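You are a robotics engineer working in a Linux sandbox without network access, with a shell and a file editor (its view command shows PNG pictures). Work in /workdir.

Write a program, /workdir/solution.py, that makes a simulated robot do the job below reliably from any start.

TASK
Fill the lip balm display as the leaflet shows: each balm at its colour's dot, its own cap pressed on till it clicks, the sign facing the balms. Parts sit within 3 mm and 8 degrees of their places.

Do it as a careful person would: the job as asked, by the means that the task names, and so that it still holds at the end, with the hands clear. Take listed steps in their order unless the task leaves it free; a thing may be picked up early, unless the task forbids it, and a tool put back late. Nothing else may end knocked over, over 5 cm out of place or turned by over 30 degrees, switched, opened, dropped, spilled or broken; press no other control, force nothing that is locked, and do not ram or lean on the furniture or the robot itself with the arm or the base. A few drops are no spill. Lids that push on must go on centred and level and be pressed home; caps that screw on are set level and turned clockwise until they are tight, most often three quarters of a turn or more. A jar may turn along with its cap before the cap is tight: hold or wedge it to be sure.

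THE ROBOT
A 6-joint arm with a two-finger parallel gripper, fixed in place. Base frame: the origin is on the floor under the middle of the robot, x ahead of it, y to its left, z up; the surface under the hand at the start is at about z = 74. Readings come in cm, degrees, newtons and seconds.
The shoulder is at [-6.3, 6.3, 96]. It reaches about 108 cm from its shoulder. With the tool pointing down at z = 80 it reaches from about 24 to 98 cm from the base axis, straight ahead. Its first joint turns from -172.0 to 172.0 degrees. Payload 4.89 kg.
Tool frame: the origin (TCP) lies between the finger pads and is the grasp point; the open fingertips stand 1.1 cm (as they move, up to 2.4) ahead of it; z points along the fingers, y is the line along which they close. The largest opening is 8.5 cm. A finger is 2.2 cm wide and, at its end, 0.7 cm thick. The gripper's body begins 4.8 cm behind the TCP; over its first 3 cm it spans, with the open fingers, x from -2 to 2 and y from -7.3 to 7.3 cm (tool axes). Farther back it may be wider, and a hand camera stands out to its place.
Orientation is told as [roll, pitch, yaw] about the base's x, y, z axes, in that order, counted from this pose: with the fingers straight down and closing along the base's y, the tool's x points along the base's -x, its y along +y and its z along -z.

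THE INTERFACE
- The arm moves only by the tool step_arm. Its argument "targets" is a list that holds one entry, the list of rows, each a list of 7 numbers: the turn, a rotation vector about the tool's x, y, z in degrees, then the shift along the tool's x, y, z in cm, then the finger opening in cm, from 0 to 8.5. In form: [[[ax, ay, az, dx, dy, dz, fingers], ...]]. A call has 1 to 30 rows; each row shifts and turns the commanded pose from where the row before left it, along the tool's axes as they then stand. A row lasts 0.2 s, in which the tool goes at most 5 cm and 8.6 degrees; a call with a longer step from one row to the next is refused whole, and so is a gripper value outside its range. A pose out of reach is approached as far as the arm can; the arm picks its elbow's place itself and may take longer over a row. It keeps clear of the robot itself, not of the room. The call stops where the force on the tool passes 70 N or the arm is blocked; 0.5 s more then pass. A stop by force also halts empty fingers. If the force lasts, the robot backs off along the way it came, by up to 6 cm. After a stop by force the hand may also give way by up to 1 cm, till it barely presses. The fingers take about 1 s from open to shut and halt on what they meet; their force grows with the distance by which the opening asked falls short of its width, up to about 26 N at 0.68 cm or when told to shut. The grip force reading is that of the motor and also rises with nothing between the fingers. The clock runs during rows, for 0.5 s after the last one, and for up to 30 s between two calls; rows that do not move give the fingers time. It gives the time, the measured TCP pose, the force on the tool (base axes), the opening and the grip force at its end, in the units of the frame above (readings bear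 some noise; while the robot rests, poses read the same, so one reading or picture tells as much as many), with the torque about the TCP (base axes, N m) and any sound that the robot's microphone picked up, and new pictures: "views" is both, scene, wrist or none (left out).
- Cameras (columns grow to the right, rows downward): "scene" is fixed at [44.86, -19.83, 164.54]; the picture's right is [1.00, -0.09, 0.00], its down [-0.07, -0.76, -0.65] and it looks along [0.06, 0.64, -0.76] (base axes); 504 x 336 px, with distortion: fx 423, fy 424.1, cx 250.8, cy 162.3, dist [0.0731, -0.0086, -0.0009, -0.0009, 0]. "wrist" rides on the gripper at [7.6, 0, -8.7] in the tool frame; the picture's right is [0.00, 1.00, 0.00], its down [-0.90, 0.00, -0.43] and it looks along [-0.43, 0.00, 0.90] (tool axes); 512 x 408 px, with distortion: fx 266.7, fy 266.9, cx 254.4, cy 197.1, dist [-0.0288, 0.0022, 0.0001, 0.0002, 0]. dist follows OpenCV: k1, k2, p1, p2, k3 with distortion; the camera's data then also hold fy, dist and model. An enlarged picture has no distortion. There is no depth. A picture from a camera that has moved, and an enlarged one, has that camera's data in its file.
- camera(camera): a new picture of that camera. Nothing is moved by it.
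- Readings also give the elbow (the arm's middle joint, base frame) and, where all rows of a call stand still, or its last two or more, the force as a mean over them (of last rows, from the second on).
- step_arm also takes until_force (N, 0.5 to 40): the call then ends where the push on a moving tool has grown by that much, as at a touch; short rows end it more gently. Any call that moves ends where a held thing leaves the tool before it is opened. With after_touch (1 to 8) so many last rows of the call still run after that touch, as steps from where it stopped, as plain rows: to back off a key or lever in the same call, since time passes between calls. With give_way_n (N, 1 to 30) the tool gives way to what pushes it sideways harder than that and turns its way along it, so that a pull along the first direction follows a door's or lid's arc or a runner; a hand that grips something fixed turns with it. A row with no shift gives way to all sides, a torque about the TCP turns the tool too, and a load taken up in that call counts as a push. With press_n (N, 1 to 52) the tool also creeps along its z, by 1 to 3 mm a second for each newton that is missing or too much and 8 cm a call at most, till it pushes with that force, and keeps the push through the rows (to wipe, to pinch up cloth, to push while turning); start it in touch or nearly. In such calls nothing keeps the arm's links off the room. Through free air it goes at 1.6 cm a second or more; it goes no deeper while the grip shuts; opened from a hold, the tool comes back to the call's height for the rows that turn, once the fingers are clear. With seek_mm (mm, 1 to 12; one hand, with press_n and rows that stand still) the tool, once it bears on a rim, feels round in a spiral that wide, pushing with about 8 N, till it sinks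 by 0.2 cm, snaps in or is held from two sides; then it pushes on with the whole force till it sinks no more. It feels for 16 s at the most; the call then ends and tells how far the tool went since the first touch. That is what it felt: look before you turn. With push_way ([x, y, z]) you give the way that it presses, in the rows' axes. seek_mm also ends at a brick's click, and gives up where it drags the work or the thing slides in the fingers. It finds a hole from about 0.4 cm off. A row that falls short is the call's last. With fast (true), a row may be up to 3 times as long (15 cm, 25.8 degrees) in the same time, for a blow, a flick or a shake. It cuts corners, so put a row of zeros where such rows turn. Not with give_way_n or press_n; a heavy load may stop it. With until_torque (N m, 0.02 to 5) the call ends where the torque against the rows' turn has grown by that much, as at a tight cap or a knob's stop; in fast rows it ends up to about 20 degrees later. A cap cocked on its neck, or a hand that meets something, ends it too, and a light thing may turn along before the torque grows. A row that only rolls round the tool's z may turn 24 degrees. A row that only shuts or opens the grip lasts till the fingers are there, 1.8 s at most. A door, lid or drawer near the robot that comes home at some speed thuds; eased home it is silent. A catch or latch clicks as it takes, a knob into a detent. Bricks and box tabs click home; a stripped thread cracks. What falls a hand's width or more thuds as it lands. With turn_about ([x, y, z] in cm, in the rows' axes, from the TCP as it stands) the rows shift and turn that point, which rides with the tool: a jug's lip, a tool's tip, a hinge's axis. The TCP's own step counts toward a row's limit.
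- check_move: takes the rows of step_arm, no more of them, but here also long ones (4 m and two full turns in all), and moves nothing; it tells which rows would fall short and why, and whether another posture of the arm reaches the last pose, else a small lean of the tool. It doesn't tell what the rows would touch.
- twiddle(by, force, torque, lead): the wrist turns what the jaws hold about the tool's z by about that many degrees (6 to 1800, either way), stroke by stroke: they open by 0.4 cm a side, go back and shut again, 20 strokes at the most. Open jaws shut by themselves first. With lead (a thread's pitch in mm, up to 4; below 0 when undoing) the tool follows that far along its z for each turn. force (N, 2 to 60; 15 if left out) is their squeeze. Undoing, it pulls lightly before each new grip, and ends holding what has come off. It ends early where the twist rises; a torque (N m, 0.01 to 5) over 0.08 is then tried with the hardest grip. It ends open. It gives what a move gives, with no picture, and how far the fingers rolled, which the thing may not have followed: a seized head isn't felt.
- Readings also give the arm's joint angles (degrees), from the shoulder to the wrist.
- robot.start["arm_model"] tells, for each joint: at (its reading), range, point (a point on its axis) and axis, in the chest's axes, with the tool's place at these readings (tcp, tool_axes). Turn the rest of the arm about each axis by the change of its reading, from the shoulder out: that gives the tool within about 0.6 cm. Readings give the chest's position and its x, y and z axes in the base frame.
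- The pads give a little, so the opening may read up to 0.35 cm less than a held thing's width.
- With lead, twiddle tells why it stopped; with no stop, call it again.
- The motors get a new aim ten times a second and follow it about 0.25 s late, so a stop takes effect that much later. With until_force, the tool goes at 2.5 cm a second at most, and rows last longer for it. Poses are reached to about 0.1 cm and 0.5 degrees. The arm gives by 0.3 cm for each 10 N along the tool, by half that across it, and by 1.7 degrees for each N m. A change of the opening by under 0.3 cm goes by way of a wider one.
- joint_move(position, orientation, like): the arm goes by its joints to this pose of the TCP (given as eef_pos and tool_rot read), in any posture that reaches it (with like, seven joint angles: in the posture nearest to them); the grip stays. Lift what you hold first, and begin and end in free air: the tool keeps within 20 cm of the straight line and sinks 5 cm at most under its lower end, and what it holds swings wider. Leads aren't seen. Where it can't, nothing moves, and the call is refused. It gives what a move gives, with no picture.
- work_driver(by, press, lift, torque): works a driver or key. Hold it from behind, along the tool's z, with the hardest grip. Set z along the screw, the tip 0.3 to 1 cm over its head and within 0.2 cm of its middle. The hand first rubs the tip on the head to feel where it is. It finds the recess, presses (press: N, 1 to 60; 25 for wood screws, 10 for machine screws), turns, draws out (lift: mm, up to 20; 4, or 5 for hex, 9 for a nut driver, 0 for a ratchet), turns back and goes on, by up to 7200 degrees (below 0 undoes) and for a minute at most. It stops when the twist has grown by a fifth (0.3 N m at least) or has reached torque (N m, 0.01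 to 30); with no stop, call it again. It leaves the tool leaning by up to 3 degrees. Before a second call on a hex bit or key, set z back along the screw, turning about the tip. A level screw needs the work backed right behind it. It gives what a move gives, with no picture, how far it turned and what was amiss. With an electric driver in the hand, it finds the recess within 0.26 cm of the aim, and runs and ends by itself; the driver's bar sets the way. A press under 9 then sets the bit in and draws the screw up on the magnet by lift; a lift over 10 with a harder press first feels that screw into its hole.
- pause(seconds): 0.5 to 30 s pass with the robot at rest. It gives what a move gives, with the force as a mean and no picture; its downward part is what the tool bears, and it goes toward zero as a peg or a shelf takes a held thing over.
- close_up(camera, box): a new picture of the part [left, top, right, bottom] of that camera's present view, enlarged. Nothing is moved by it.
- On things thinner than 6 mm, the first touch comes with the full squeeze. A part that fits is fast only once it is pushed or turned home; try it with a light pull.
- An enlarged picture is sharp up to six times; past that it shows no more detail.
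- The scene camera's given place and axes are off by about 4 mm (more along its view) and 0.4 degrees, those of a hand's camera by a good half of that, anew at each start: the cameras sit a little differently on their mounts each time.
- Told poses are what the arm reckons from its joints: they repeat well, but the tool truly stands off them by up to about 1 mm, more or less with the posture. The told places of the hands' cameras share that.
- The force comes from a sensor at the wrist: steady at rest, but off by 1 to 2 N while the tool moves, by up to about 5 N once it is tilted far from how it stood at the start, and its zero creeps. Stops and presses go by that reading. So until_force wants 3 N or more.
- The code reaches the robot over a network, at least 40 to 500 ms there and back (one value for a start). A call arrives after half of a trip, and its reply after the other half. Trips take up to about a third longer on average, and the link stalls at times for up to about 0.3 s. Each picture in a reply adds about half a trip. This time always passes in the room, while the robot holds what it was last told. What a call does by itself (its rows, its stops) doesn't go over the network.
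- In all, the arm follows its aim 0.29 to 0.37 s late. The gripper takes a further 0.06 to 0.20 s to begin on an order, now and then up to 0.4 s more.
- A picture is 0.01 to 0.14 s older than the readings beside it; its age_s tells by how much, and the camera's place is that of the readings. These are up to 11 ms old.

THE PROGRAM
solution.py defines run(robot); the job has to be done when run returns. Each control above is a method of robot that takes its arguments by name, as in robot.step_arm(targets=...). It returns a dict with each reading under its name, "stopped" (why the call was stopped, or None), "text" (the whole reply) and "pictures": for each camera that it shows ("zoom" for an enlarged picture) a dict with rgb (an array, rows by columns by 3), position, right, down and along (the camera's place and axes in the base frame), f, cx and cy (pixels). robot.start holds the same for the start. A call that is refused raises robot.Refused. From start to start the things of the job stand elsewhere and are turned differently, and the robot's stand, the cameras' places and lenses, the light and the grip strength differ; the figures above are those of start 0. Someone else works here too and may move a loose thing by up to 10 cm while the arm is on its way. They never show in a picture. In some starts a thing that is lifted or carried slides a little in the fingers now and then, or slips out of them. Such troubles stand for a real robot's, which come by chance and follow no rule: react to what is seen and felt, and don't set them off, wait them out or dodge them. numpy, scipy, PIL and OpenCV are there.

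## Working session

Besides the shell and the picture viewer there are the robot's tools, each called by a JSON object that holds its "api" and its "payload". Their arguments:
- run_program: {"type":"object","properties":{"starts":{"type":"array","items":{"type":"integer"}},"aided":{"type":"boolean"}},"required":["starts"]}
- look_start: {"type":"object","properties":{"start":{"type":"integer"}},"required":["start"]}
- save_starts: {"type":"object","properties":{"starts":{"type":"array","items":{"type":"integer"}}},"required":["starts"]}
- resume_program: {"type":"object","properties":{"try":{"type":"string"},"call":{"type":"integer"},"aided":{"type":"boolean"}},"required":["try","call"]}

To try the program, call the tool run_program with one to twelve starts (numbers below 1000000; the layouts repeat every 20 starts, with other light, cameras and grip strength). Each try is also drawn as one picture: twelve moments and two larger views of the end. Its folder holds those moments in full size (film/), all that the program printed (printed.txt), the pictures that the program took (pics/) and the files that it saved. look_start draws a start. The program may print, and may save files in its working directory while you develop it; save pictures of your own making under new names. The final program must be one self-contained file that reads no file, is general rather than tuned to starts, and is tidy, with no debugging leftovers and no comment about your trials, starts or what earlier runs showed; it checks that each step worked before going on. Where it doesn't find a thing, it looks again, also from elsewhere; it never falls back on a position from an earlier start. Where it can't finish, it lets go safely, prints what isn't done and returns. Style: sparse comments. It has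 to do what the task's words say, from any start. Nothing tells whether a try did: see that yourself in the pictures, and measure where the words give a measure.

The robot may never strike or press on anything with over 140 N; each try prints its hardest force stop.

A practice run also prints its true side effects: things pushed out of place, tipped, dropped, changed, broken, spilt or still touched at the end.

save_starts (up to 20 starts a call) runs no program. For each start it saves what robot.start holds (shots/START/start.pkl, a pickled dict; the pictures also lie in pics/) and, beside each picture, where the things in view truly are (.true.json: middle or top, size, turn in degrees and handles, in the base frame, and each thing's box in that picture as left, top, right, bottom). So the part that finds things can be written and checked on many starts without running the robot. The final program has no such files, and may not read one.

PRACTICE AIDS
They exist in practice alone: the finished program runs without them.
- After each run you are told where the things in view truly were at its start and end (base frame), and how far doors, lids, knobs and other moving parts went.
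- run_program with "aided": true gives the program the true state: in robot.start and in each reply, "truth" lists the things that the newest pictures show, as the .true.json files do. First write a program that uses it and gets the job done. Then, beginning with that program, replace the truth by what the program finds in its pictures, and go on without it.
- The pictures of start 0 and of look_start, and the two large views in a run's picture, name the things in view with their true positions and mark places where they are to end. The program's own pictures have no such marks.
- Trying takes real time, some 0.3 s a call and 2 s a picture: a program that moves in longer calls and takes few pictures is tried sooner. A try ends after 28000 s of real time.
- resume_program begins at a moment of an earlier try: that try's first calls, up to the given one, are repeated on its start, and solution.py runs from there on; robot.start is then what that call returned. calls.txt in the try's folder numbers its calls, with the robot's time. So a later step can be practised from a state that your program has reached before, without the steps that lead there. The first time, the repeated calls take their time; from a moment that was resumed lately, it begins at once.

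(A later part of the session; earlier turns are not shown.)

{"api": "run_program", "payload": {"starts": [33,44,55,48,46,49,53,51], "aided": true}}

```text
start 33: the program ran to its end; ended at 1195 s after 643 calls; force stops 0; side effects: none; picture: runs/014_start33/film.png
truly, at the start (base frame, cm): marble display block middle [42.6, 38.2, 76.1], turned -116.0 degrees; red lip balm middle [28.9, 71.2, 77.8], turned 76.0 degrees; orange lip balm middle [16.5, 61.0, 77.8], turned -92.0 degrees; yellow lip balm middle [35.0, 54.5, 77.8], turned -124.0 degrees; green lip balm middle [32.0, 48.6, 77.8], turned -120.0 degrees; blue lip balm middle [35.9, 65.1, 77.8], turned -51.0 degrees; purple lip balm middle [27.9, 57.3, 77.8], turned -45.0 degrees; header sign middle [71.4, 23.8, 79.6], turned -45.0 degrees; red balm cap middle [57.0, 20.2, 75.6], turned 94.0 degrees; orange balm cap middle [53.4, 4.9, 75.0], turned -87.0 degrees; yellow balm cap middle [47.5, 7.5, 75.0], turned 11.0 degrees; green balm cap middle [76.7, 6.9, 75.0], turned 75.0 degrees; blue balm cap middle [43.3, 22.7, 75.0], turned 20.0 degrees; purple balm cap middle [63.9, 13.3, 75.6], turned -79.0 degrees; lip balm kit board middle [49.9, 39.7, 75.8], turned -45.0 degrees; lip balm leaflet middle [59.9, 49.7, 89.0], turned -45.0 degrees
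truly, at the end (base frame, cm): marble display block middle [42.6, 38.2, 76.1], turned -116.0 degrees; red lip balm middle [46.3, 47.4, 79.0], turned 79.0 degrees; orange lip balm middle [44.4, 43.9, 79.0], turned -88.0 degrees; yellow lip balm middle [42.7, 40.4, 79.0], turned -121.0 degrees; green lip balm middle [40.9, 36.8, 79.0], turned -54.0 degrees; blue lip balm middle [39.1, 33.2, 79.0], turned 74.0 degrees; purple lip balm middle [37.4, 29.6, 79.0], turned -39.0 degrees; header sign middle [45.1, 36.8, 80.8], turned -116.0 degrees; red balm cap middle [46.3, 47.4, 81.7], turned 88.0 degrees; orange balm cap middle [44.4, 43.9, 81.7], turned -72.0 degrees; yellow balm cap middle [42.7, 40.4, 81.7], turned 18.0 degrees; green balm cap middle [40.9, 36.8, 81.7], turned 100.0 degrees; blue balm cap middle [39.1, 33.2, 81.7], turned 37.0 degrees; purple balm cap middle [37.4, 29.6, 81.7], turned 1.0 degrees; lip balm kit board middle [49.9, 39.7, 75.8], turned -45.0 degrees; lip balm leaflet middle [59.9, 49.7, 89.0], turned -45.0 degrees
setback: injected drop
setback: injected drop
setback: injected drop
setback: injected drop
setback: injected drop
setback: injected drop
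setback: injected drop
the display is filled
WALL 1632 s, calls 644 (1491 s), pictures 158 (172 s)

start 44: the program ran to its end; ended at 1094 s after 554 calls; force stops 0; side effects: none; picture: runs/014_start44/film.png
truly, at the start (base frame, cm): marble display block middle [49.5, 39.3, 76.1], turned -45.0 degrees; red lip balm middle [18.3, 67.5, 77.2], turned -150.0 degrees; orange lip balm middle [22.0, 58.6, 77.8], turned -18.0 degrees; yellow lip balm middle [39.3, 60.2, 77.8], turned -112.0 degrees; green lip balm middle [27.6, 47.0, 77.2], turned 78.0 degrees; blue lip balm middle [34.3, 58.8, 77.8], turned -45.0 degrees; purple lip balm middle [25.5, 56.2, 77.8], turned -24.0 degrees; header sign middle [71.4, 23.8, 79.6], turned -45.0 degrees; red balm cap middle [53.8, 23.3, 75.6], turned -119.0 degrees; orange balm cap middle [69.8, 10.1, 75.6], turned -144.0 degrees; yellow balm cap middle [57.6, 11.8, 75.0], turned -103.0 degrees; green balm cap middle [75.6, 11.0, 75.6], turned -54.0 degrees; blue balm cap middle [39.3, 26.2, 75.0], turned 156.0 degrees; purple balm cap middle [66.6, 13.9, 75.6], turned 10.0 degrees; lip balm leaflet middle [56.5, 53.7, 89.0], turned -45.0 degrees; lip balm kit board middle [49.9, 39.7, 75.8], turned -45.0 degrees
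truly, at the end (base frame, cm): marble display block middle [49.5, 39.3, 76.1], turned -45.0 degrees; red lip balm middle [41.8, 45.9, 79.0], turned 152.0 degrees; orange lip balm middle [44.7, 43.1, 79.0], turned -18.0 degrees; yellow lip balm middle [47.6, 40.1, 79.0], turned -82.0 degrees; green lip balm middle [50.4, 37.4, 79.0], turned 110.0 degrees; blue lip balm middle [53.3, 34.5, 79.0], turned 161.0 degrees; purple lip balm middle [56.0, 31.7, 79.0], turned -24.0 degrees; header sign middle [51.6, 41.4, 80.8], turned -45.0 degrees; red balm cap middle [41.8, 45.9, 81.7], turned -134.0 degrees; orange balm cap middle [44.7, 43.1, 81.7], turned -144.0 degrees; yellow balm cap middle [47.6, 40.1, 81.7], turned -103.0 degrees; green balm cap middle [50.4, 37.4, 81.7], turned -69.0 degrees; blue balm cap middle [53.3, 34.5, 81.7], turned 142.0 degrees; purple balm cap middle [56.0, 31.7, 81.7], turned -5.0 degrees; lip balm leaflet middle [56.5, 53.7, 89.0], turned -45.0 degrees; lip balm kit board middle [49.9, 39.7, 75.8], turned -45.0 degrees
setback: injected drop
setback: stopped in row 5: the held thing left the tool
setback: no way to take the red balm
setback: injected drop
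setback: injected drop
the display is filled
WALL 1478 s, calls 555 (1328 s), pictures 129 (160 s)

start 55: the program ran to its end; ended at 1111 s after 570 calls; force stops 0; side effects: none; picture: runs/014_start55/film.png
truly, at the start (base frame, cm): marble display block middle [46.3, 51.7, 76.1], turned -29.0 degrees; red lip balm middle [30.0, 82.2, 77.8], turned 163.0 degrees; orange lip balm middle [11.5, 57.4, 77.2], turned -116.0 degrees; yellow lip balm middle [39.2, 68.0, 77.8], turned -45.0 degrees; green lip balm middle [27.7, 46.8, 77.2], turned -87.0 degrees; blue lip balm middle [39.2, 74.7, 77.8], turned 44.0 degrees; purple lip balm middle [25.7, 66.7, 77.8], turned -44.0 degrees; header sign middle [71.4, 37.9, 79.6], turned -45.0 degrees; red balm cap middle [61.0, 36.3, 75.6], turned 9.0 degrees; orange balm cap middle [53.1, 25.6, 75.0], turned -83.0 degrees; yellow balm cap middle [64.3, 34.2, 75.6], turned -117.0 degrees; green balm cap middle [83.8, 23.0, 75.0], turned 167.0 degrees; blue balm cap middle [55.9, 36.0, 75.6], turned 73.0 degrees; purple balm cap middle [66.2, 28.8, 75.6], turned -90.0 degrees; lip balm kit board middle [49.9, 53.8, 75.8], turned -45.0 degrees; lip balm leaflet middle [59.0, 65.1, 89.0], turned -45.0 degrees
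truly, at the end (base frame, cm): marble display block middle [46.3, 51.7, 76.1], turned -29.0 degrees; red lip balm middle [37.2, 55.7, 79.0], turned 163.0 degrees; orange lip balm middle [40.7, 53.8, 79.0], turned -85.0 degrees; yellow lip balm middle [44.2, 51.8, 79.0], turned -89.0 degrees; green lip balm middle [47.6, 50.1, 79.0], turned -131.0 degrees; blue lip balm middle [51.2, 48.0, 79.0], turned 91.0 degrees; purple lip balm middle [54.7, 46.1, 79.0], turned -14.0 degrees; header sign middle [47.8, 54.2, 80.8], turned -29.0 degrees; red balm cap middle [37.2, 55.7, 81.7], turned 4.0 degrees; orange balm cap middle [40.7, 53.8, 81.7], turned -86.0 degrees; yellow balm cap middle [44.2, 51.8, 81.7], turned -117.0 degrees; green balm cap middle [47.6, 50.1, 81.7], turned 60.0 degrees; blue balm cap middle [51.2, 48.0, 81.7], turned 74.0 degrees; purple balm cap middle [54.7, 46.1, 81.7], turned -104.0 degrees; lip balm leaflet middle [59.0, 65.1, 89.0], turned -45.0 degrees; lip balm kit board middle [49.9, 53.8, 75.8], turned -45.0 degrees
setback: injected drop
setback: injected drop
setback: injected drop
setback: injected drop
setback: injected drop
the display is filled
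WALL 1530 s, calls 571 (1407 s), pictures 134 (173 s)

start 48: the program ran to its end; ended at 1035 s after 530 calls; force stops 0; side effects: none; picture: runs/014_start48/film.png
truly, at the start (base frame, cm): marble display block middle [66.3, 36.8, 76.1], turned -147.0 degrees; red lip balm middle [43.1, 74.7, 77.8], turned -174.0 degrees; orange lip balm middle [33.5, 62.1, 77.2], turned 5.0 degrees; yellow lip balm middle [59.8, 55.4, 77.8], turned -68.0 degrees; green lip balm middle [47.3, 55.7, 77.8], turned -110.0 degrees; blue lip balm middle [48.1, 61.9, 77.8], turned 131.0 degrees; purple lip balm middle [36.4, 57.0, 74.8], turned 132.0 degrees; header sign middle [89.1, 27.3, 79.6], turned -45.0 degrees; red balm cap middle [75.8, 26.9, 75.6], turned 22.0 degrees; orange balm cap middle [82.8, 13.2, 75.0], turned -77.0 degrees; yellow balm cap middle [76.7, 19.5, 75.0], turned -19.0 degrees; green balm cap middle [79.0, 7.4, 75.0], turned -59.0 degrees; blue balm cap middle [71.6, 25.1, 75.0], turned -21.0 degrees; purple balm cap middle [81.7, 18.0, 75.6], turned 146.0 degrees
truly, at the end (base frame, cm): marble display block middle [66.3, 36.8, 76.1], turned -147.0 degrees; red lip balm middle [74.3, 43.0, 79.0], turned 180.0 degrees; orange lip balm middle [70.9, 40.8, 79.0], turned 8.0 degrees; yellow lip balm middle [67.5, 38.6, 79.0], turned -64.0 degrees; green lip balm middle [64.3, 36.3, 79.0], turned -106.0 degrees; blue lip balm middle [60.8, 34.1, 79.0], turned 134.0 degrees; purple lip balm middle [57.5, 31.9, 79.0], turned 142.0 degrees; header sign middle [67.9, 34.4, 80.8], turned -147.0 degrees; red balm cap middle [74.3, 43.0, 81.7], turned 26.0 degrees; orange balm cap middle [70.9, 40.8, 81.7], turned -74.0 degrees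; yellow balm cap middle [67.5, 38.6, 81.7], turned -23.0 degrees; green balm cap middle [64.3, 36.3, 81.7], turned -51.0 degrees; blue balm cap middle [60.8, 34.1, 81.7], turned 31.0 degrees; purple balm cap middle [57.5, 31.9, 81.7], turned 157.0 degrees; lip balm leaflet middle [77.5, 53.2, 89.0], turned -45.0 degrees; lip balm kit board middle [67.5, 43.2, 75.8], turned -45.0 degrees
setback: injected drop
setback: injected drop
setback: injected drop
setback: injected drop
setback: injected drop
the display is filled
WALL 1394 s, calls 531 (1275 s), pictures 132 (174 s)

start 46: the program ran to its end; ended at 1332 s after 639 calls; force stops 0; side effects: none; picture: runs/014_start46/film.png
truly, at the start (base frame, cm): marble display block middle [39.8, 32.7, 75.5], turned 124.0 degrees; red lip balm middle [37.3, 66.3, 77.8], turned -12.0 degrees; orange lip balm middle [22.4, 66.3, 74.8], turned -135.0 degrees; yellow lip balm middle [45.0, 61.3, 77.8], turned 42.0 degrees; green lip balm middle [33.2, 53.2, 77.8], turned 110.0 degrees; blue lip balm middle [42.6, 65.1, 77.8], turned 171.0 degrees; purple lip balm middle [32.8, 63.5, 77.8], turned 159.0 degrees; header sign middle [78.5, 23.8, 79.6], turned -45.0 degrees; red balm cap middle [56.0, 14.7, 75.0], turned -24.0 degrees; orange balm cap middle [76.9, 12.6, 75.6], turned -45.0 degrees; yellow balm cap middle [70.4, 16.0, 75.6], turned 40.0 degrees; green balm cap middle [64.1, 11.8, 75.0], turned 29.0 degrees; blue balm cap middle [62.6, 24.1, 75.6], turned 61.0 degrees; purple balm cap middle [70.2, 10.1, 75.0], turned -145.0 degrees
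truly, at the end (base frame, cm): marble display block middle [39.8, 32.7, 75.5], turned 124.0 degrees; red lip balm middle [46.1, 24.8, 78.4], turned -8.0 degrees; orange lip balm middle [43.7, 28.1, 78.4], turned -98.0 degrees; yellow lip balm middle [41.5, 31.4, 78.4], turned 3.0 degrees; green lip balm middle [39.3, 34.7, 78.4], turned 137.0 degrees; blue lip balm middle [37.2, 38.2, 78.4], turned -156.0 degrees; purple lip balm middle [35.0, 41.5, 78.4], turned 178.0 degrees; header sign middle [37.4, 31.0, 80.2], turned 124.0 degrees; red balm cap middle [46.1, 24.8, 81.1], turned -35.0 degrees; orange balm cap middle [43.7, 28.1, 81.1], turned 110.0 degrees; yellow balm cap middle [41.5, 31.4, 81.1], turned 18.0 degrees; green balm cap middle [39.3, 34.7, 81.1], turned 18.0 degrees; blue balm cap middle [37.2, 38.2, 81.1], turned -151.0 degrees; purple balm cap middle [35.0, 41.5, 81.1], turned -157.0 degrees; lip balm kit board middle [56.9, 39.7, 75.8], turned -45.0 degrees; lip balm leaflet middle [66.9, 49.7, 89.0], turned -45.0 degrees
setback: injected drop
setback: injected drop
setback: injected drop
setback: the yellow cap is not between the fingers
setback: injected drop
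setback: injected drop
the display is filled
WALL 1763 s, calls 640 (1630 s), pictures 156 (219 s)

start 49: the program ran to its end; ended at 1057 s after 584 calls; force stops 0; side effects: none; picture: runs/014_start49/film.png
truly, at the start (base frame, cm): marble display block middle [46.1, 34.2, 76.0], turned 37.0 degrees; red lip balm middle [22.7, 66.6, 74.8], turned -128.0 degrees; orange lip balm middle [24.7, 61.6, 77.8], turned 32.0 degrees; yellow lip balm middle [45.6, 59.5, 77.8], turned -41.0 degrees; green lip balm middle [36.3, 48.8, 77.8], turned -165.0 degrees; blue lip balm middle [41.4, 58.8, 77.8], turned -45.0 degrees; purple lip balm middle [28.4, 58.1, 77.8], turned 47.0 degrees; header sign middle [78.5, 23.8, 79.6], turned -45.0 degrees; red balm cap middle [62.8, 18.9, 74.9], turned 138.0 degrees; orange balm cap middle [74.0, 11.6, 75.6], turned 15.0 degrees; yellow balm cap middle [70.7, 15.8, 75.6], turned -133.0 degrees; green balm cap middle [87.0, 6.8, 75.0], turned 120.0 degrees; blue balm cap middle [52.0, 25.4, 75.0], turned 167.0 degrees; purple balm cap middle [74.7, 17.6, 75.6], turned -4.0 degrees; lip balm kit board middle [56.9, 39.7, 75.8], turned -45.0 degrees; lip balm leaflet middle [66.9, 49.7, 89.0], turned -45.0 degrees
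truly, at the end (base frame, cm): marble display block middle [46.0, 34.2, 76.0], turned 37.0 degrees; red lip balm middle [38.5, 27.4, 78.5], turned 147.0 degrees; orange lip balm middle [41.7, 29.9, 78.7], turned 24.0 degrees; yellow lip balm middle [44.9, 32.2, 78.8], turned 45.0 degrees; green lip balm middle [48.1, 34.6, 79.0], turned -172.0 degrees; blue lip balm middle [51.2, 37.1, 79.1], turned -53.0 degrees; purple lip balm middle [54.5, 39.5, 79.3], turned 40.0 degrees; header sign middle [44.2, 36.4, 80.7], turned 38.0 degrees; red balm cap middle [38.4, 27.3, 81.2], turned 85.0 degrees; orange balm cap middle [41.6, 29.8, 81.4], turned -144.0 degrees; yellow balm cap middle [44.9, 32.2, 81.5], turned -126.0 degrees; green balm cap middle [48.0, 34.5, 81.7], turned 128.0 degrees; blue balm cap middle [51.1, 37.0, 81.9], turned 174.0 degrees; purple balm cap middle [54.4, 39.4, 82.0], turned -136.0 degrees; lip balm kit board middle [56.9, 39.7, 75.8], turned -45.0 degrees; lip balm leaflet middle [66.9, 49.7, 89.0], turned -45.0 degrees
setback: stopped in row 8: the held thing left the tool
setback: injected drop
setback: injected drop
setback: injected drop
the display is filled
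WALL 1506 s, calls 585 (1380 s), pictures 139 (167 s)

start 53: the program ran to its end; ended at 711 s after 357 calls; force stops 0; side effects: none; picture: runs/014_start53/film.png
truly, at the start (base frame, cm): marble display block middle [42.6, 38.2, 76.1], turned -116.0 degrees; red lip balm middle [28.9, 71.2, 77.8], turned 76.0 degrees; orange lip balm middle [16.5, 61.0, 77.8], turned -92.0 degrees; yellow lip balm middle [35.0, 54.5, 77.8], turned -124.0 degrees; green lip balm middle [32.0, 48.6, 77.8], turned -120.0 degrees; blue lip balm middle [35.9, 65.1, 77.8], turned -51.0 degrees; purple lip balm middle [27.9, 57.3, 77.8], turned -45.0 degrees; header sign middle [71.4, 23.8, 79.6], turned -45.0 degrees; red balm cap middle [57.0, 20.2, 75.6], turned 94.0 degrees; orange balm cap middle [53.4, 4.9, 75.0], turned -87.0 degrees; yellow balm cap middle [47.5, 7.5, 75.0], turned 11.0 degrees; green balm cap middle [76.7, 6.9, 75.0], turned 75.0 degrees; blue balm cap middle [43.3, 22.7, 75.0], turned 20.0 degrees; purple balm cap middle [63.9, 13.3, 75.6], turned -79.0 degrees; lip balm leaflet middle [59.9, 49.7, 89.0], turned -45.0 degrees; lip balm kit board middle [49.9, 39.7, 75.8], turned -45.0 degrees
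truly, at the end (base frame, cm): marble display block middle [42.6, 38.2, 76.1], turned -116.0 degrees; red lip balm middle [46.3, 47.6, 79.0], turned 79.0 degrees; orange lip balm middle [44.5, 43.9, 79.0], turned -88.0 degrees; yellow lip balm middle [42.6, 40.3, 79.0], turned -121.0 degrees; green lip balm middle [40.9, 36.7, 79.0], turned -116.0 degrees; blue lip balm middle [39.1, 33.1, 79.0], turned -49.0 degrees; purple lip balm middle [37.3, 29.6, 79.0], turned -41.0 degrees; header sign middle [56.8, 32.1, 74.8], turned -96.0 degrees; red balm cap middle [46.3, 47.6, 81.7], turned 96.0 degrees; orange balm cap middle [44.5, 43.9, 81.7], turned -68.0 degrees; yellow balm cap middle [42.6, 40.3, 81.7], turned 14.0 degrees; green balm cap middle [40.9, 36.7, 81.7], turned 123.0 degrees; blue balm cap middle [39.1, 33.1, 81.7], turned 53.0 degrees; purple balm cap middle [37.3, 29.6, 81.7], turned -76.0 degrees; lip balm kit board middle [49.8, 39.7, 75.8], turned -45.0 degrees; lip balm leaflet middle [59.9, 49.7, 89.0], turned -45.0 degrees
setback: injected drop
setback: the sign is not to be seen
setback: the sign is not to be seen
setback: the sign is not to be seen
setback: ('sign', None)
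setback: ('sign', None)
setback: ('sign', None)
setback: ('sign', None)
setback: ('sign', None)
not in place: sign
the job is not done, or could not be checked
WALL 991 s, calls 358 (896 s), pictures 93 (132 s)

start 51: the program ran to its end; ended at 1391 s after 656 calls; force stops 0; side effects: none; picture: runs/014_start51/film.png
truly, at the start (base frame, cm): marble display block middle [50.5, 42.6, 76.0], turned -10.0 degrees; red lip balm middle [36.1, 80.1, 74.8], turned 43.0 degrees; orange lip balm middle [32.7, 61.4, 77.2], turned 162.0 degrees; yellow lip balm middle [53.4, 60.9, 77.8], turned -45.0 degrees; green lip balm middle [39.2, 54.2, 74.8], turned -45.0 degrees; blue lip balm middle [52.5, 67.4, 77.8], turned 56.0 degrees; purple lip balm middle [38.8, 60.2, 77.8], turned -53.0 degrees; header sign middle [85.6, 30.8, 79.6], turned -45.0 degrees; red balm cap middle [77.8, 31.3, 75.6], turned -45.0 degrees; orange balm cap middle [84.9, 14.1, 75.6], turned 134.0 degrees; yellow balm cap middle [72.6, 23.6, 74.9], turned 133.0 degrees; green balm cap middle [95.2, 17.5, 75.0], turned -27.0 degrees; blue balm cap middle [63.6, 27.6, 75.0], turned -87.0 degrees; purple balm cap middle [72.9, 14.0, 75.0], turned -29.0 degrees
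truly, at the end (base frame, cm): marble display block middle [50.5, 42.6, 76.0], turned -10.0 degrees; red lip balm middle [40.5, 43.5, 78.6], turned -2.0 degrees; orange lip balm middle [44.3, 42.8, 78.7], turned 167.0 degrees; yellow lip balm middle [48.4, 42.0, 78.8], turned -69.0 degrees; green lip balm middle [52.1, 41.3, 78.9], turned 22.0 degrees; blue lip balm middle [56.1, 40.6, 79.0], turned 84.0 degrees; purple lip balm middle [60.0, 39.8, 79.1], turned -142.0 degrees; header sign middle [50.9, 45.2, 80.8], turned -10.0 degrees; red balm cap middle [40.4, 43.4, 81.3], turned 70.0 degrees; orange balm cap middle [44.2, 42.7, 81.4], turned 139.0 degrees; yellow balm cap middle [48.3, 42.0, 81.5], turned -7.0 degrees; green balm cap middle [52.1, 41.2, 81.6], turned -22.0 degrees; blue balm cap middle [56.0, 40.5, 81.7], turned -92.0 degrees; purple balm cap middle [59.9, 39.8, 81.8], turned -25.0 degrees; lip balm kit board middle [64.0, 46.7, 75.8], turned -45.0 degrees; lip balm leaflet middle [74.0, 56.7, 89.0], turned -45.0 degrees
setback: injected drop
setback: injected drop
setback: injected drop
setback: stopped in row 1: the held thing left the tool
setback: injected drop
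setback: injected drop
the display is filled
WALL 1888 s, calls 657 (1686 s), pictures 162 (219 s)
```

```bash
cd /workdir; ls; ls dev; wc -l dev/p*_*.py; cat dev/build.sh
```

```text
dev
pics
runs
shots
solution.py
start0
build.sh
cal.pkl
col0.py
collect.py
drops.py
g0.py
inject.py
lib0.py
load.py
mat0.py
n.sh
p1_geometry.py
p2_vision.py
p3_arm.py
p4_world.py
p5_find.py
p6_plan.py
p7_eyes.py
p8_job.py
rec.py
show.py
slides.py
stops.py
t1.py
t10.py
t11.py
t12.py
t13.py
t14.py
t15.py
t16.py
t17.py
t18.py
t2.py
t3.py
t4.py
t5.py
t6.py
t7.py
t8.py
t9.py
t_kin.py
t_mat.py
t_mat2.py
tile.py
  252 dev/p1_geometry.py
  253 dev/p2_vision.py
  131 dev/p3_arm.py
  194 dev/p4_world.py
  242 dev/p5_find.py
  176 dev/p6_plan.py
  324 dev/p7_eyes.py
  272 dev/p8_job.py
 1844 total
cd /workdir && cat dev/p[1-9]_*.py dev/rec.py > solution.py && python3 -m pyflakes solution.py 2>/dev/null; python3 -c "import ast;ast.parse(open('/workdir/solution.py').read())"
```

```bash
cd /workdir; cat dev/p1_*.py dev/p2_*.py
```

```text
"""Fills the lip balm display: balms into the block, caps onto the balms, then the sign."""
from collections import Counter, namedtuple
from functools import lru_cache
from itertools import combinations, islice, product

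import cv2
import numpy as np
from scipy.optimize import least_squares
from scipy.spatial.transform import Rotation

# Lengths are in cm, angles in degrees, forces in N.
COLOURS = ('red', 'orange', 'yellow', 'green', 'blue', 'purple')
# Middle hue, half width in hue, least saturation.
PAINTS = {'red': (2, 12, .52), 'orange': (25, 10, .64), 'yellow': (46, 10, .58),
          'green': (122, 34, .32), 'blue': (220, 20, .34), 'purple': (290, 38, .27)}
DESK_TINT = np.array([1.08, 1., .89])
# Round parts as (from, to, radius, is it coloured), from the foot up.
PROFILES = {'balm': ((.04, .7, .79, False), (.7, 4.94, .8, True), (4.94, 6.33, .655, False)),
            'cap': ((.03, 1.97, .85, True),)}
LENGTH = {'balm': 6.4, 'cap': 2.}
RADIUS = {'balm': .8, 'cap': .85}
NECK_FOOT = 4.92
PAINTED = {'balm': (.7, 4.94), 'cap': (.03, 1.97)}
# The block's frame lies in the middle of its top, with x from the red dot to the purple one.
HOLE_X = dict(zip(COLOURS, (-10., -6., -2., 2., 6., 10.)))
HOLE_Y, HOLE_RADIUS, DOT_Y, DOT_RADIUS = -.8, .865, -2.9, .55
SLOT_Y, SLOT_HALF, SOCKET_DEPTH, BLOCK_HEIGHT = 2.9, (9.06, .255), 1.8, 3.
MAT_HALF, MAT_HEIGHT = (40., 9.), .6
DESK_X, DESK_Y = (-60., 60.), (-35.5, 19.)
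SIGN_HALF = np.array([9., .2, 5.])
STRIPE = {colour: [(2.7 * i - 6.75, -.2, z) for z in (4.85, 5.05, 5.25)] for i, colour in enumerate(COLOURS)}
SIGN = ('sign', None)
ROUND_PARTS = list(product(('balm', 'cap'), COLOURS))
PARTS = ROUND_PARTS + [SIGN]
TABLE_GUESS = 74.

X, Y, Z = np.eye(3)
TOOL_DOWN = np.diag([-1., 1., -1.])
Solid = namedtuple('Solid', 'pose half is_round paint')


class Trouble(Exception):
    """A step did not work; it may be tried again."""


# ---------------------------------------------------------------- geometry

def norm(v):
    return np.linalg.norm(v, axis=-1)


def unit(v):
    v = np.asarray(v, float)
    return v / np.maximum(norm(v), 1e-12)[..., None]


def wrap(degrees):
    return (degrees + 180) % 360 - 180


def heading(v):
    return np.degrees(np.arctan2(v[1], v[0]))


def angle(a, b):
    return np.degrees(np.arccos(np.clip(unit(a) @ unit(b), -1, 1)))


def turn(axis, degrees):
    return cv2.Rodrigues(unit(axis) * np.radians(degrees))[0]


def swing(a, b):
    """The least turn that takes direction a to direction b."""
    return turn(np.cross(a, b), angle(a, b))


def pose(origin=(0, 0, 0), axes=None):
    T = np.eye(4)
    T[:3, 3] = origin
    if axes is not None:
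        T[:3, :3] = axes
    return T


def inverse(T):
    return pose(-T[:3, :3].T @ T[:3, 3], T[:3, :3].T)


def apply(T, points):
    return np.asarray(points, float) @ T[:3, :3].T + T[:3, 3]


def shifted(T, by):
    return pose(T[:3, 3] + by, T[:3, :3])


def twist(values):
    return pose(values[:3], cv2.Rodrigues(np.asarray(values[3:], float))[0])


def along(origin, axis):
    """A frame with this z and a level y."""
    z = unit(axis)
    y = unit(np.cross(Z, z)) if abs(z[2]) < .99999 else Y
    return pose(origin, np.column_stack([np.cross(y, z), y, z]))


def tool_axes(yaw, tilt=0., roll=0.):
    """Fingers down, swung by tilt toward the heading yaw; the camera is on the side away from that heading."""
    return turn(Z, yaw) @ turn(Y, -tilt) @ turn(X, roll) @ TOOL_DOWN


def tool_angles(T):
    roll, pitch, yaw = Rotation.from_matrix(T[:3, :3] @ TOOL_DOWN).as_euler('xyz', degrees=True)
    return np.array([yaw, -pitch, roll])


def box(xs, ys, zs, paint=None):
    ends = np.array([xs, ys, zs], float)
    return Solid(pose(ends.mean(1)), abs(ends[:, 1] - ends[:, 0]) / 2, False, paint)


def cylinder(x, y, low, high, radius, paint=None):
    return Solid(pose((x, y, (low + high) / 2)), np.array([radius, radius, (high - low) / 2]), True, paint)


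def placed(T, solids):
    return [s._replace(pose=T @ s.pose) for s in solids]


def distance(solid, points):
    q = abs((points - solid.pose[:3, 3]) @ solid.pose[:3, :3])
    if solid.is_round:
        q = np.stack([np.hypot(q[..., 0], q[..., 1]), q[..., 2]], -1) - solid.half[1:]
    else:
        q = q - solid.half
    return norm(np.maximum(q, 0)) + np.minimum(q.max(-1), 0)


def ray_depth(solid, origin, rays):
    o = (origin - solid.pose[:3, 3]) @ solid.pose[:3, :3]
    d = rays @ solid.pose[:3, :3] + 1e-12
    a, b = (-solid.half - o) / d, (solid.half - o) / d
    near, far = np.minimum(a, b).max(-1), np.maximum(a, b).min(-1)
    if solid.is_round:
        dd, od = (d[..., :2] ** 2).sum(-1), d[..., :2] @ o[:2]
        square = od ** 2 - dd * (o[:2] @ o[:2] - solid.half[0] ** 2)
        root = np.sqrt(np.maximum(square, 0))
        near = np.maximum(near, (-od - root) / dd)
        far = np.where(square > 0, np.minimum(far, (-od + root) / dd), -np.inf)
    return np.where((near <= far) & (near > 0), near, np.inf)


def first_hit(solids, origin, rays):
    """For each ray, the index of the first solid met (-1 for none) and its distance."""
    if not solids:
        return np.full(rays.shape[:-1], -1), np.full(rays.shape[:-1], np.inf)
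    depths = np.array([ray_depth(s, origin, rays) for s in solids])
    nearest = depths.min(0)
    return np.where(np.isfinite(nearest), depths.argmin(0), -1), nearest


# ---------------------------------------------------------------- shapes

def part_solids(kind, colour):
    if kind == 'sign':
        return [Solid(pose((0, 0, SIGN_HALF[2])), SIGN_HALF, False, 'print')]
    return [cylinder(0, 0, low, high, r, colour if painted else None) for low, high, r, painted in PROFILES[kind]]


def block_marks():
    skin = (-.002, .002)
    dots = [cylinder(x, DOT_Y, *skin, DOT_RADIUS, colour) for colour, x in HOLE_X.items()]
    holes = [cylinder(x, HOLE_Y, *skin, HOLE_RADIUS, 'dark') for x in HOLE_X.values()]
    dx, dy = SLOT_HALF
    return dots + holes + [box((-dx, dx), (SLOT_Y - dy, SLOT_Y + dy), skin, 'dark')]


SIGN_FACE = box((-9, 9), (-.2, -.198), (0, 10), 'print')
SIGN_TOP = box((-9, 9), (-.2, .2), (9.998, 10.002), 'rim')
BLOCK_BODY = box((-12.5, 12.5), (-4, 4), (-BLOCK_HEIGHT, 0))
# The fixed things, in the mat's frame: x along the desk, y toward the wall, z from the desk's top.
DESK = box((-150, 150), (DESK_Y[0], 60), (-6, 0))
MAT = box((-MAT_HALF[0], MAT_HALF[0]), (-MAT_HALF[1], MAT_HALF[1]), (-1, MAT_HEIGHT))
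RACKS = [box((-37.5, -15), (y - 1.5, y + 1.5), (0, 2.)) for y in (-3, 2.5)]
HOLDERS = [box((x - .6, x + .6), (2.9, 5.1), (0, 3.7)) for x in (20., 33.)]
SIGN_HOME = pose((26.5, 4., MAT_HEIGHT))
LEAFLET = placed(pose((0, 9.6, 0), turn(X, -14)), [box((-27, 24), (0, 6), (0, 31.5), 'print')])
WALLS = [box((-150, 150), (DESK_Y[1], 60), (-80, 150)), box((59, 150), (-80, 60), (-80, 150)),
         box((54, 150), (-80, 60), (16, 26)), box((0, 150), (-2, 60), (53, 80))]


def tip_ahead(width):
    return -3.3 + np.sqrt(5.7 ** 2 - max(width / 2 - .55, 0) ** 2)


def hand_solids(width):
    half, tip = width / 2, tip_ahead(width)
    solids = [box((-1.9, 1.9), (-4.2, 4.2), (-10, -4.8))]
    for side in (-1, 1):
        for x, ys, zs in ((1.1, (half, half + .72), (tip - 3.75, tip)),
                          (.8, (half + .7, half + 1.35), (tip - 4.2, tip - .55)),
                          (1.6, (half, half + 3.1), (tip - 6, tip - 3.75)),
                          (1.9, (.4, min(half + 4.3, 7.3)), (-5.6, tip - 5.2)),
                          (1.9, (.4, max(half + 3.1, 6.6)), (-9.6, -5.5))):
            solids.append(box((-x, x), side * np.array(ys), zs))
    return solids


def ball_grid(xs, ys, zs, radius):
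    return np.array([(x, y, z, radius) for x, y, z in product(xs, ys, zs)])


@lru_cache(None)
def hand_balls(width):
    """Balls (x, y, z, radius) that fill the hand; those away from the fingers include a margin."""
    half, tip = width / 2, tip_ahead(width)
    finger = [ball_grid((-1.1, -.55, 0, .55, 1.1), (half, half + .72), (tip,), 0),
              ball_grid((-.75, -.25, .25, .75), (half + .36,), tip - np.arange(.36, 3.8, .5), .37),
              ball_grid((-.42, .42), (half + 1,), tip - np.arange(.95, 4.2, .6), .42),
              ball_grid((-.7, .7), half + np.array([1, 1.7, 2.4]), (tip - 4.8,), 1.1)]
    knuckle, elbow = np.array([half + 2.3, tip - 4.9]), np.array([5.4 + .07 * width, -6.9 - .2 * width])
    for y, z in np.linspace(knuckle, elbow, 5)[1:]:
        finger.append(ball_grid((-.6, .6), (y, .6 * y, .25 * y), (z,), 1.6))
    finger = np.vstack(finger)
    return np.vstack([finger, finger * (1, -1, 1, 1),
                      ball_grid((0,), (0,), np.arange(-12.5, -24, -2.5), 4.6),
                      ball_grid((-1.9, 1.9), (-1.9, 1.9), (-10.5,), 1.8),
                      ball_grid((-4.2,), (-.8, .8), (-9.2, -11.3), 1.9),
                      [(8.1, 0, -10.1, 2.8), (5.3, 0, -11.6, 1.6)]])


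def part_balls(kind):
    if kind == 'sign':
        return ball_grid(np.linspace(-8.8, 8.8, 19), (0,), np.linspace(.2, 9.8, 9), .25)
    r = RADIUS[kind]
    return ball_grid((0,), (0,), np.linspace(r, LENGTH[kind] - r, 7), r)


def moved_balls(T, balls):
    return np.column_stack([apply(T, balls[:, :3]), balls[:, 3]])


def clearance(balls, solids):
    middle = balls[:, :3].mean(0)
    spread = (norm(balls[:, :3] - middle) + balls[:, 3]).max()
    gap = 9.
    for s in solids:
        if norm(s.pose[:3, 3] - middle) - norm(s.half) - spread < gap:
            gap = min(gap, (distance(s, balls[:, :3]) - balls[:, 3]).min())
    return gap


# ---------------------------------------------------------------- pictures

Blob = namedtuple('Blob', 'colour middle outline area cut')
Fit = namedtuple('Fit', 'pose share count swell')
BEARINGS = np.array([(np.cos(a), np.sin(a)) for a in np.arange(24) * np.pi / 12])


class View:
    """A picture, its camera, and the solids that stood in the way."""

    def __init__(self, picture, blockers=()):
        self.rgb = picture['rgb']
        self.told = pose(picture['position'], np.column_stack([picture[k] for k in ('right', 'down', 'along')]))
        self.focal = np.array([picture['f'], picture.get('fy', picture['f'])])
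        self.centre = np.array([picture['cx'], picture['cy']])
        self.dist = np.array(picture.get('dist', np.zeros(5)), float)
        self.size = np.array(self.rgb.shape[1::-1])
        self.blockers = list(blockers)
        self.pose, self.gains, self.maps = self.told, 1., {}

    def corrected(self, mount_error, gains):
        self.pose, self.gains, self.maps = self.told @ mount_error, gains, {}
        return self

    @property
    def eye(self):
        return self.pose[:3, 3]

    def distortion(self, xy):
        k1, k2, p1, p2, _ = self.dist
        x, y = xy[..., 0], xy[..., 1]
        rr = np.minimum(x * x + y * y, 3)
        radial = k1 * rr + k2 * rr * rr
        return np.stack([x * radial + 2 * p1 * x * y + p2 * (rr + 2 * x * x),
                         y * radial + p1 * (rr + 2 * y * y) + 2 * p2 * x * y], -1)

    def project(self, points):
        q = (np.asarray(points, float) - self.eye) @ self.pose[:3, :3]
        xy = q[..., :2] / np.maximum(q[..., 2:], 1e-3)
        return self.centre + self.focal * (xy + self.distortion(xy) if self.dist.any() else xy)

    def rays(self, pixels):
        xy = seen = (np.asarray(pixels, float) - self.centre) / self.focal
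        for _ in range(4 if self.dist.any() else 0):
            xy = seen - self.distortion(xy)
        return unit(np.concatenate([xy, np.ones_like(xy[..., :1])], -1) @ self.pose[:3, :3].T)

    def at_height(self, pixel, z):
        ray = self.rays(pixel)
        return self.eye + ray * (z - self.eye[2]) / min(ray[2], -1e-3)

    def scale(self, point):
        """Pixels for each cm at this point."""
        return self.focal[0] / max((point - self.eye) @ self.pose[:3, 2], 1.)

    def inside(self, pixels, border=0.):
        return ((pixels >= border) & (pixels <= self.size - 1 - border)).all(-1)

    def shows(self, points, solids=(), border=4.):
        offsets = np.asarray(points, float) - self.eye
        _, depth = first_hit(self.blockers + list(solids), self.eye, unit(offsets))
        return self.inside(self.project(points), border) & (depth > norm(offsets) - .05)

    def map(self, name):
        """The smoothed picture ('rgb'), its darkness, its greenness, or how well it matches a paint."""
        if name not in self.maps:
            if name == 'rgb':
                made = cv2.GaussianBlur(np.float32(self.rgb * self.gains / 255), (0, 0), .7)
            elif name == 'hsv':
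                made = cv2.cvtColor(self.map('rgb'), cv2.COLOR_RGB2HSV)
            elif name == 'dark':
                made = -np.log(self.map('rgb').mean(-1) + .02)
            elif name == 'greenness':
                made = np.log((self.map('rgb')[..., 1] + .05) / (self.map('rgb')[..., 0] + .05))
            else:
                hue, width, least = PAINTS[name]
                h, s, v = cv2.split(self.map('hsv'))
                made = (np.clip((width - abs(wrap(h - hue))) / 6 + .5, 0, 1) * np.clip((s - least) / .2 + .5, 0, 1)
                        * np.clip((s * v - .03) / .04, 0, 1))
            self.maps[name] = made.astype(np.float32)
        return self.maps[name]

    def sample(self, name, pixels):
        pixels = np.asarray(pixels, np.float32)
        grid = pixels.reshape(len(pixels), -1, 2)
        values = cv2.remap(self.map(name), grid, None, cv2.INTER_LINEAR, borderMode=cv2.BORDER_REPLICATE)
        return values.reshape(pixels.shape[:-1] + values.shape[2:])

    def blobs(self, colour, scale):
        """Patches of a paint; pieces that lettering splits are joined."""
        mask = (self.map(colour) > .5).astype(np.uint8)
        speck, join = 1 + 2 * int(.04 * scale), 3 + 2 * int(.12 * scale)
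        mask = cv2.morphologyEx(mask, cv2.MORPH_OPEN, np.ones((speck, speck), np.uint8))
        mask = cv2.morphologyEx(mask, cv2.MORPH_CLOSE, cv2.getStructuringElement(cv2.MORPH_ELLIPSE, (join, join)))
        found = []
        for outline in cv2.findContours(mask, cv2.RETR_EXTERNAL, cv2.CHAIN_APPROX_NONE)[0]:
            hull = cv2.convexHull(outline)
            moments = cv2.moments(hull)
            if moments['m00'] < max(5, .1 * scale ** 2):
                continue
            hull = hull[:, 0].astype(float)
            middle = np.array([moments['m10'], moments['m01']]) / moments['m00']
            around = middle + (hull - middle) + 3 * unit(hull - middle)
            hidden = first_hit(self.blockers, self.eye, self.rays(around))[0] >= 0
            cut = hidden.any() or not self.inside(around).all()
            found.append(Blob(colour, middle, (hull @ BEARINGS.T).max(0) + .5, moments['m00'], cut))
        return found


# ---------------------------------------------------------------- fitting shapes to edges

def edge_points(solid, eye):
    """Points on the rims and flanks of a solid, and the edges' directions there."""
    a, b, c = solid.half
    points, ways = [], []
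    if solid.is_round:
        t = np.arange(32) * np.pi / 16
        for z in (-c, c) if c > .01 else (c,):
            points.append(np.column_stack([a * np.cos(t), a * np.sin(t), np.full(32, z)]))
            ways.append(np.column_stack([-np.sin(t), np.cos(t), np.zeros(32)]))
        e = apply(inverse(solid.pose), eye)
        if c > .01 and norm(e[:2]) > a:
            n = int(12 * c) + 2
            for side in (-1, 1):
                t = np.arctan2(e[1], e[0]) + side * np.arccos(a / norm(e[:2]))
                points.append(np.column_stack([np.full(n, a * np.cos(t)), np.full(n, a * np.sin(t)),
                                               np.linspace(.08 - c, c - .08, n)]))
                ways.append(np.tile(Z, (n, 1)))
    else:
        for k in range(3):
            n = int(np.clip(5 * solid.half[k], 4, 30)) if solid.half[k] > .01 else 0
            for i, j in product((-1, 1), (-1, 1) if c > .01 or k == 1 else (1,)):
                line = np.column_stack([np.linspace(-1, 1, n + 2)[1:-1], np.full(n, i), np.full(n, j)])
                points.append(np.roll(line, k, 1) * solid.half)
                ways.append(np.tile(np.eye(3)[k], (n, 1)))
    return apply(solid.pose, np.vstack(points)), np.vstack(ways) @ solid.pose[:3, :3].T


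def visible_edges(view, solids, others):
    """Yields, for each paint, the points where it ends in the picture, with their outward normals."""
    others = view.blockers + list(others)
    paints = np.array([s.paint or '' for s in solids] + [''])
    for paint in sorted(set(paints) - {''}):
        made = [edge_points(s, view.eye) for s in solids if s.paint == paint or not s.paint]
        points, ways = np.vstack([m[0] for m in made]), np.vstack([m[1] for m in made])
        pixels = view.project(points)
        keep = view.inside(pixels, 6)
        points, pixels, ways = points[keep], pixels[keep], ways[keep]
        if not len(points):
            continue
        normals = unit(view.project(points + .01 * ways) - pixels)[:, ::-1] * (1, -1)
        scale = view.scale(points.mean(0))
        steps = np.array([-.1, -.006, .006, .1])[:, None, None] * scale * normals
        rays = view.rays(pixels + steps)
        met = paints[first_hit(solids, view.eye, rays)[0]] == paint
        clear = (first_hit(others, view.eye, rays[[0, 3]])[1] > norm(points - view.eye) + .1).all(0)
        keep = clear & (met[1] != met[2]) & (met[0] == met[1]) & (met[2] == met[3])
        if keep.any():
            yield paint, points[keep], (normals * np.where(met[1], 1, -1)[:, None])[keep]


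def edge_offsets(view, paint, points, normals, reach):
    """How far along each normal (pixels) the picture's edge lies, and whether there is one."""
    scale = view.scale(points.mean(0))
    span, gap = int(max(3, reach * scale)), int(np.clip(.05 * scale, 2, 4))
    steps = np.arange(-span - gap, span + gap + 1.)
    lines = view.project(points)[:, None] + steps[:, None] * normals[:, None]
    slope = norm(np.gradient(view.sample('rgb', lines), axis=1))[:, gap:-gap]
    if paint in ('print', 'rim'):
        drop = np.clip(slope / .03, 0, 1)
    else:
        match = view.sample(paint, lines)
        drop = np.clip(match[:, :-2 * gap] - match[:, 2 * gap:], 0, 1)
    steps = steps[gap:-gap]
    strength = np.sqrt(slope) * np.minimum(drop, .6) * np.exp(-.7 * (steps / span) ** 2)
    peaks = (slope[:, 1:-1] >= slope[:, :-2]) & (slope[:, 1:-1] >= slope[:, 2:])
    best = 1 + (strength[:, 1:-1] * peaks).argmax(1)
    rows = np.arange(len(points))
    before, top, after = (slope[rows, best + k] for k in (-1, 0, 1))
    fine = np.clip(.5 * (before - after) / np.minimum(before - 2 * top + after, -1e-9), -.5, .5)
    return steps[best] + fine, peaks[rows, best - 1] & (drop[rows, best] > .2) & (top > .008)


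def fit_edges(views, solids, start, spread, others=(), reaches=(.4, .25, .15, .1, .1), prior=None):
    """Moves the solids from start until their edges meet the pictures' edges.

    spread is how far the pose may be from the prior: three shifts and three turns in its own frame.
    A seventh unknown takes up how much blur swells the shapes.
    """
    prior = start if prior is None else prior
    stiffness = np.diag(1 / np.r_[spread[:3], np.radians(spread[3:]), .015] ** 2)
    T, misses, total, step = start, np.zeros(0), 0, np.zeros(7)
    for reach in reaches:
        rows, misses, total = [], [], 0
        for view in views:
            for paint, points, normals in visible_edges(view, placed(T, solids), others):
                offsets, good = edge_offsets(view, paint, points, normals, reach)
                total += len(points)
                points, normals, offsets = points[good], normals[good], offsets[good]
                if not len(points):
                    continue
                own, pixels = apply(inverse(T), points), view.project(points)
                scale = view.scale(points.mean(0))
                slopes = [((view.project(apply(T @ twist(1e-4 * k), own)) - pixels) * normals).sum(1)
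                          for k in np.eye(6)]
                noise = max(.02, .6 / scale)
                rows.append(np.column_stack([np.transpose(slopes) / (1e-4 * scale), np.ones(len(own))]) / noise)
                misses.append(offsets / (scale * noise))
        if not rows:
            return Fit(T, 0., total, 0.)
        rows, misses = np.vstack(rows), np.concatenate(misses)
        drift = inverse(prior) @ T
        drift = np.r_[drift[:3, 3], cv2.Rodrigues(drift[:3, :3])[0].ravel(), 0]
        step = np.zeros(7)
        for width in np.geomspace(max(1.2, 20 * reach), max(1.2, 6 * reach), 6):
            weights = .25 / (1 + ((misses - rows @ step) / width) ** 2) ** 2
            step = np.linalg.solve(rows.T * weights @ rows + stiffness, rows.T * weights @ misses - stiffness @ drift)
        T, misses = T @ twist(step[:6]), misses - rows @ step
    return Fit(T, (abs(misses) < 1.6).sum() / total, total, step[6])


def fit_mat(views, centre, yaw, search, yaw_search):
    """The place and yaw of the rectangle that is greener and darker than its surround, and how clearly so."""
    cell, half = .25, 55 + search
    axis = np.arange(-half, half, cell)
    ground = np.stack(np.broadcast_arrays(centre[0] + axis[:, None], centre[1] + axis, centre[2]), -1)
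    a, b = MAT_HALF
    edge = np.array([(x, s * b, 0, s) for x in np.linspace(3 - a, a - 3, 26) for s in (-1, 1)]
                    + [(s * a, y, s, 0) for y in np.linspace(2 - b, b - 2, 9) for s in (-1, 1)])
    plans = []
    for view in views:
        looks = np.stack([view.sample(name, view.project(ground)) for name in ('greenness', 'dark')], -1)
        plans.append(np.where(view.shows(ground)[..., None], looks, np.nan))
    best, step, yaw_step, score = np.array([0., 0., yaw]), min(2., search / 3), min(4., yaw_search / 3), 0.
    while step > .05:
        shifts = np.arange(-search, search + 1e-6, step)
        shifts = best[:2] + np.stack(np.meshgrid(shifts, shifts), -1).reshape(-1, 1, 2)
        tries = []
        for a in best[2] + np.arange(-yaw_search, yaw_search + 1e-6, yaw_step):
            spin, gap, scores = turn(Z, a)[:2, :2].T, max(.5, 1.3 * step), np.zeros(len(shifts))
            inner, outer = (np.clip(np.rint((shifts + (edge[:, :2] + s * gap * edge[:, 2:]) @ spin + half) / cell),
                                    0, len(axis) - 1).astype(int) for s in (-1, 1))
            for plan in plans:
                greener, darker = (plan[inner[..., 0], inner[..., 1]] - plan[outer[..., 0], outer[..., 1]]).T
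                clear = np.clip(np.minimum(greener / .08, darker / .2), -.3, 1) * (greener < .25) * (darker < 1.1)
                scores = scores + np.nansum(clear, 0) / len(edge)
            tries.append((scores.max(), *shifts[scores.argmax(), 0], a))
        score, *best = max(tries)
        best = np.array(best)
        search, yaw_search, step, yaw_step = 1.5 * step, 1.5 * yaw_step, step / 2, yaw_step / 2
    return centre[:2] + best[:2], best[2], score
```

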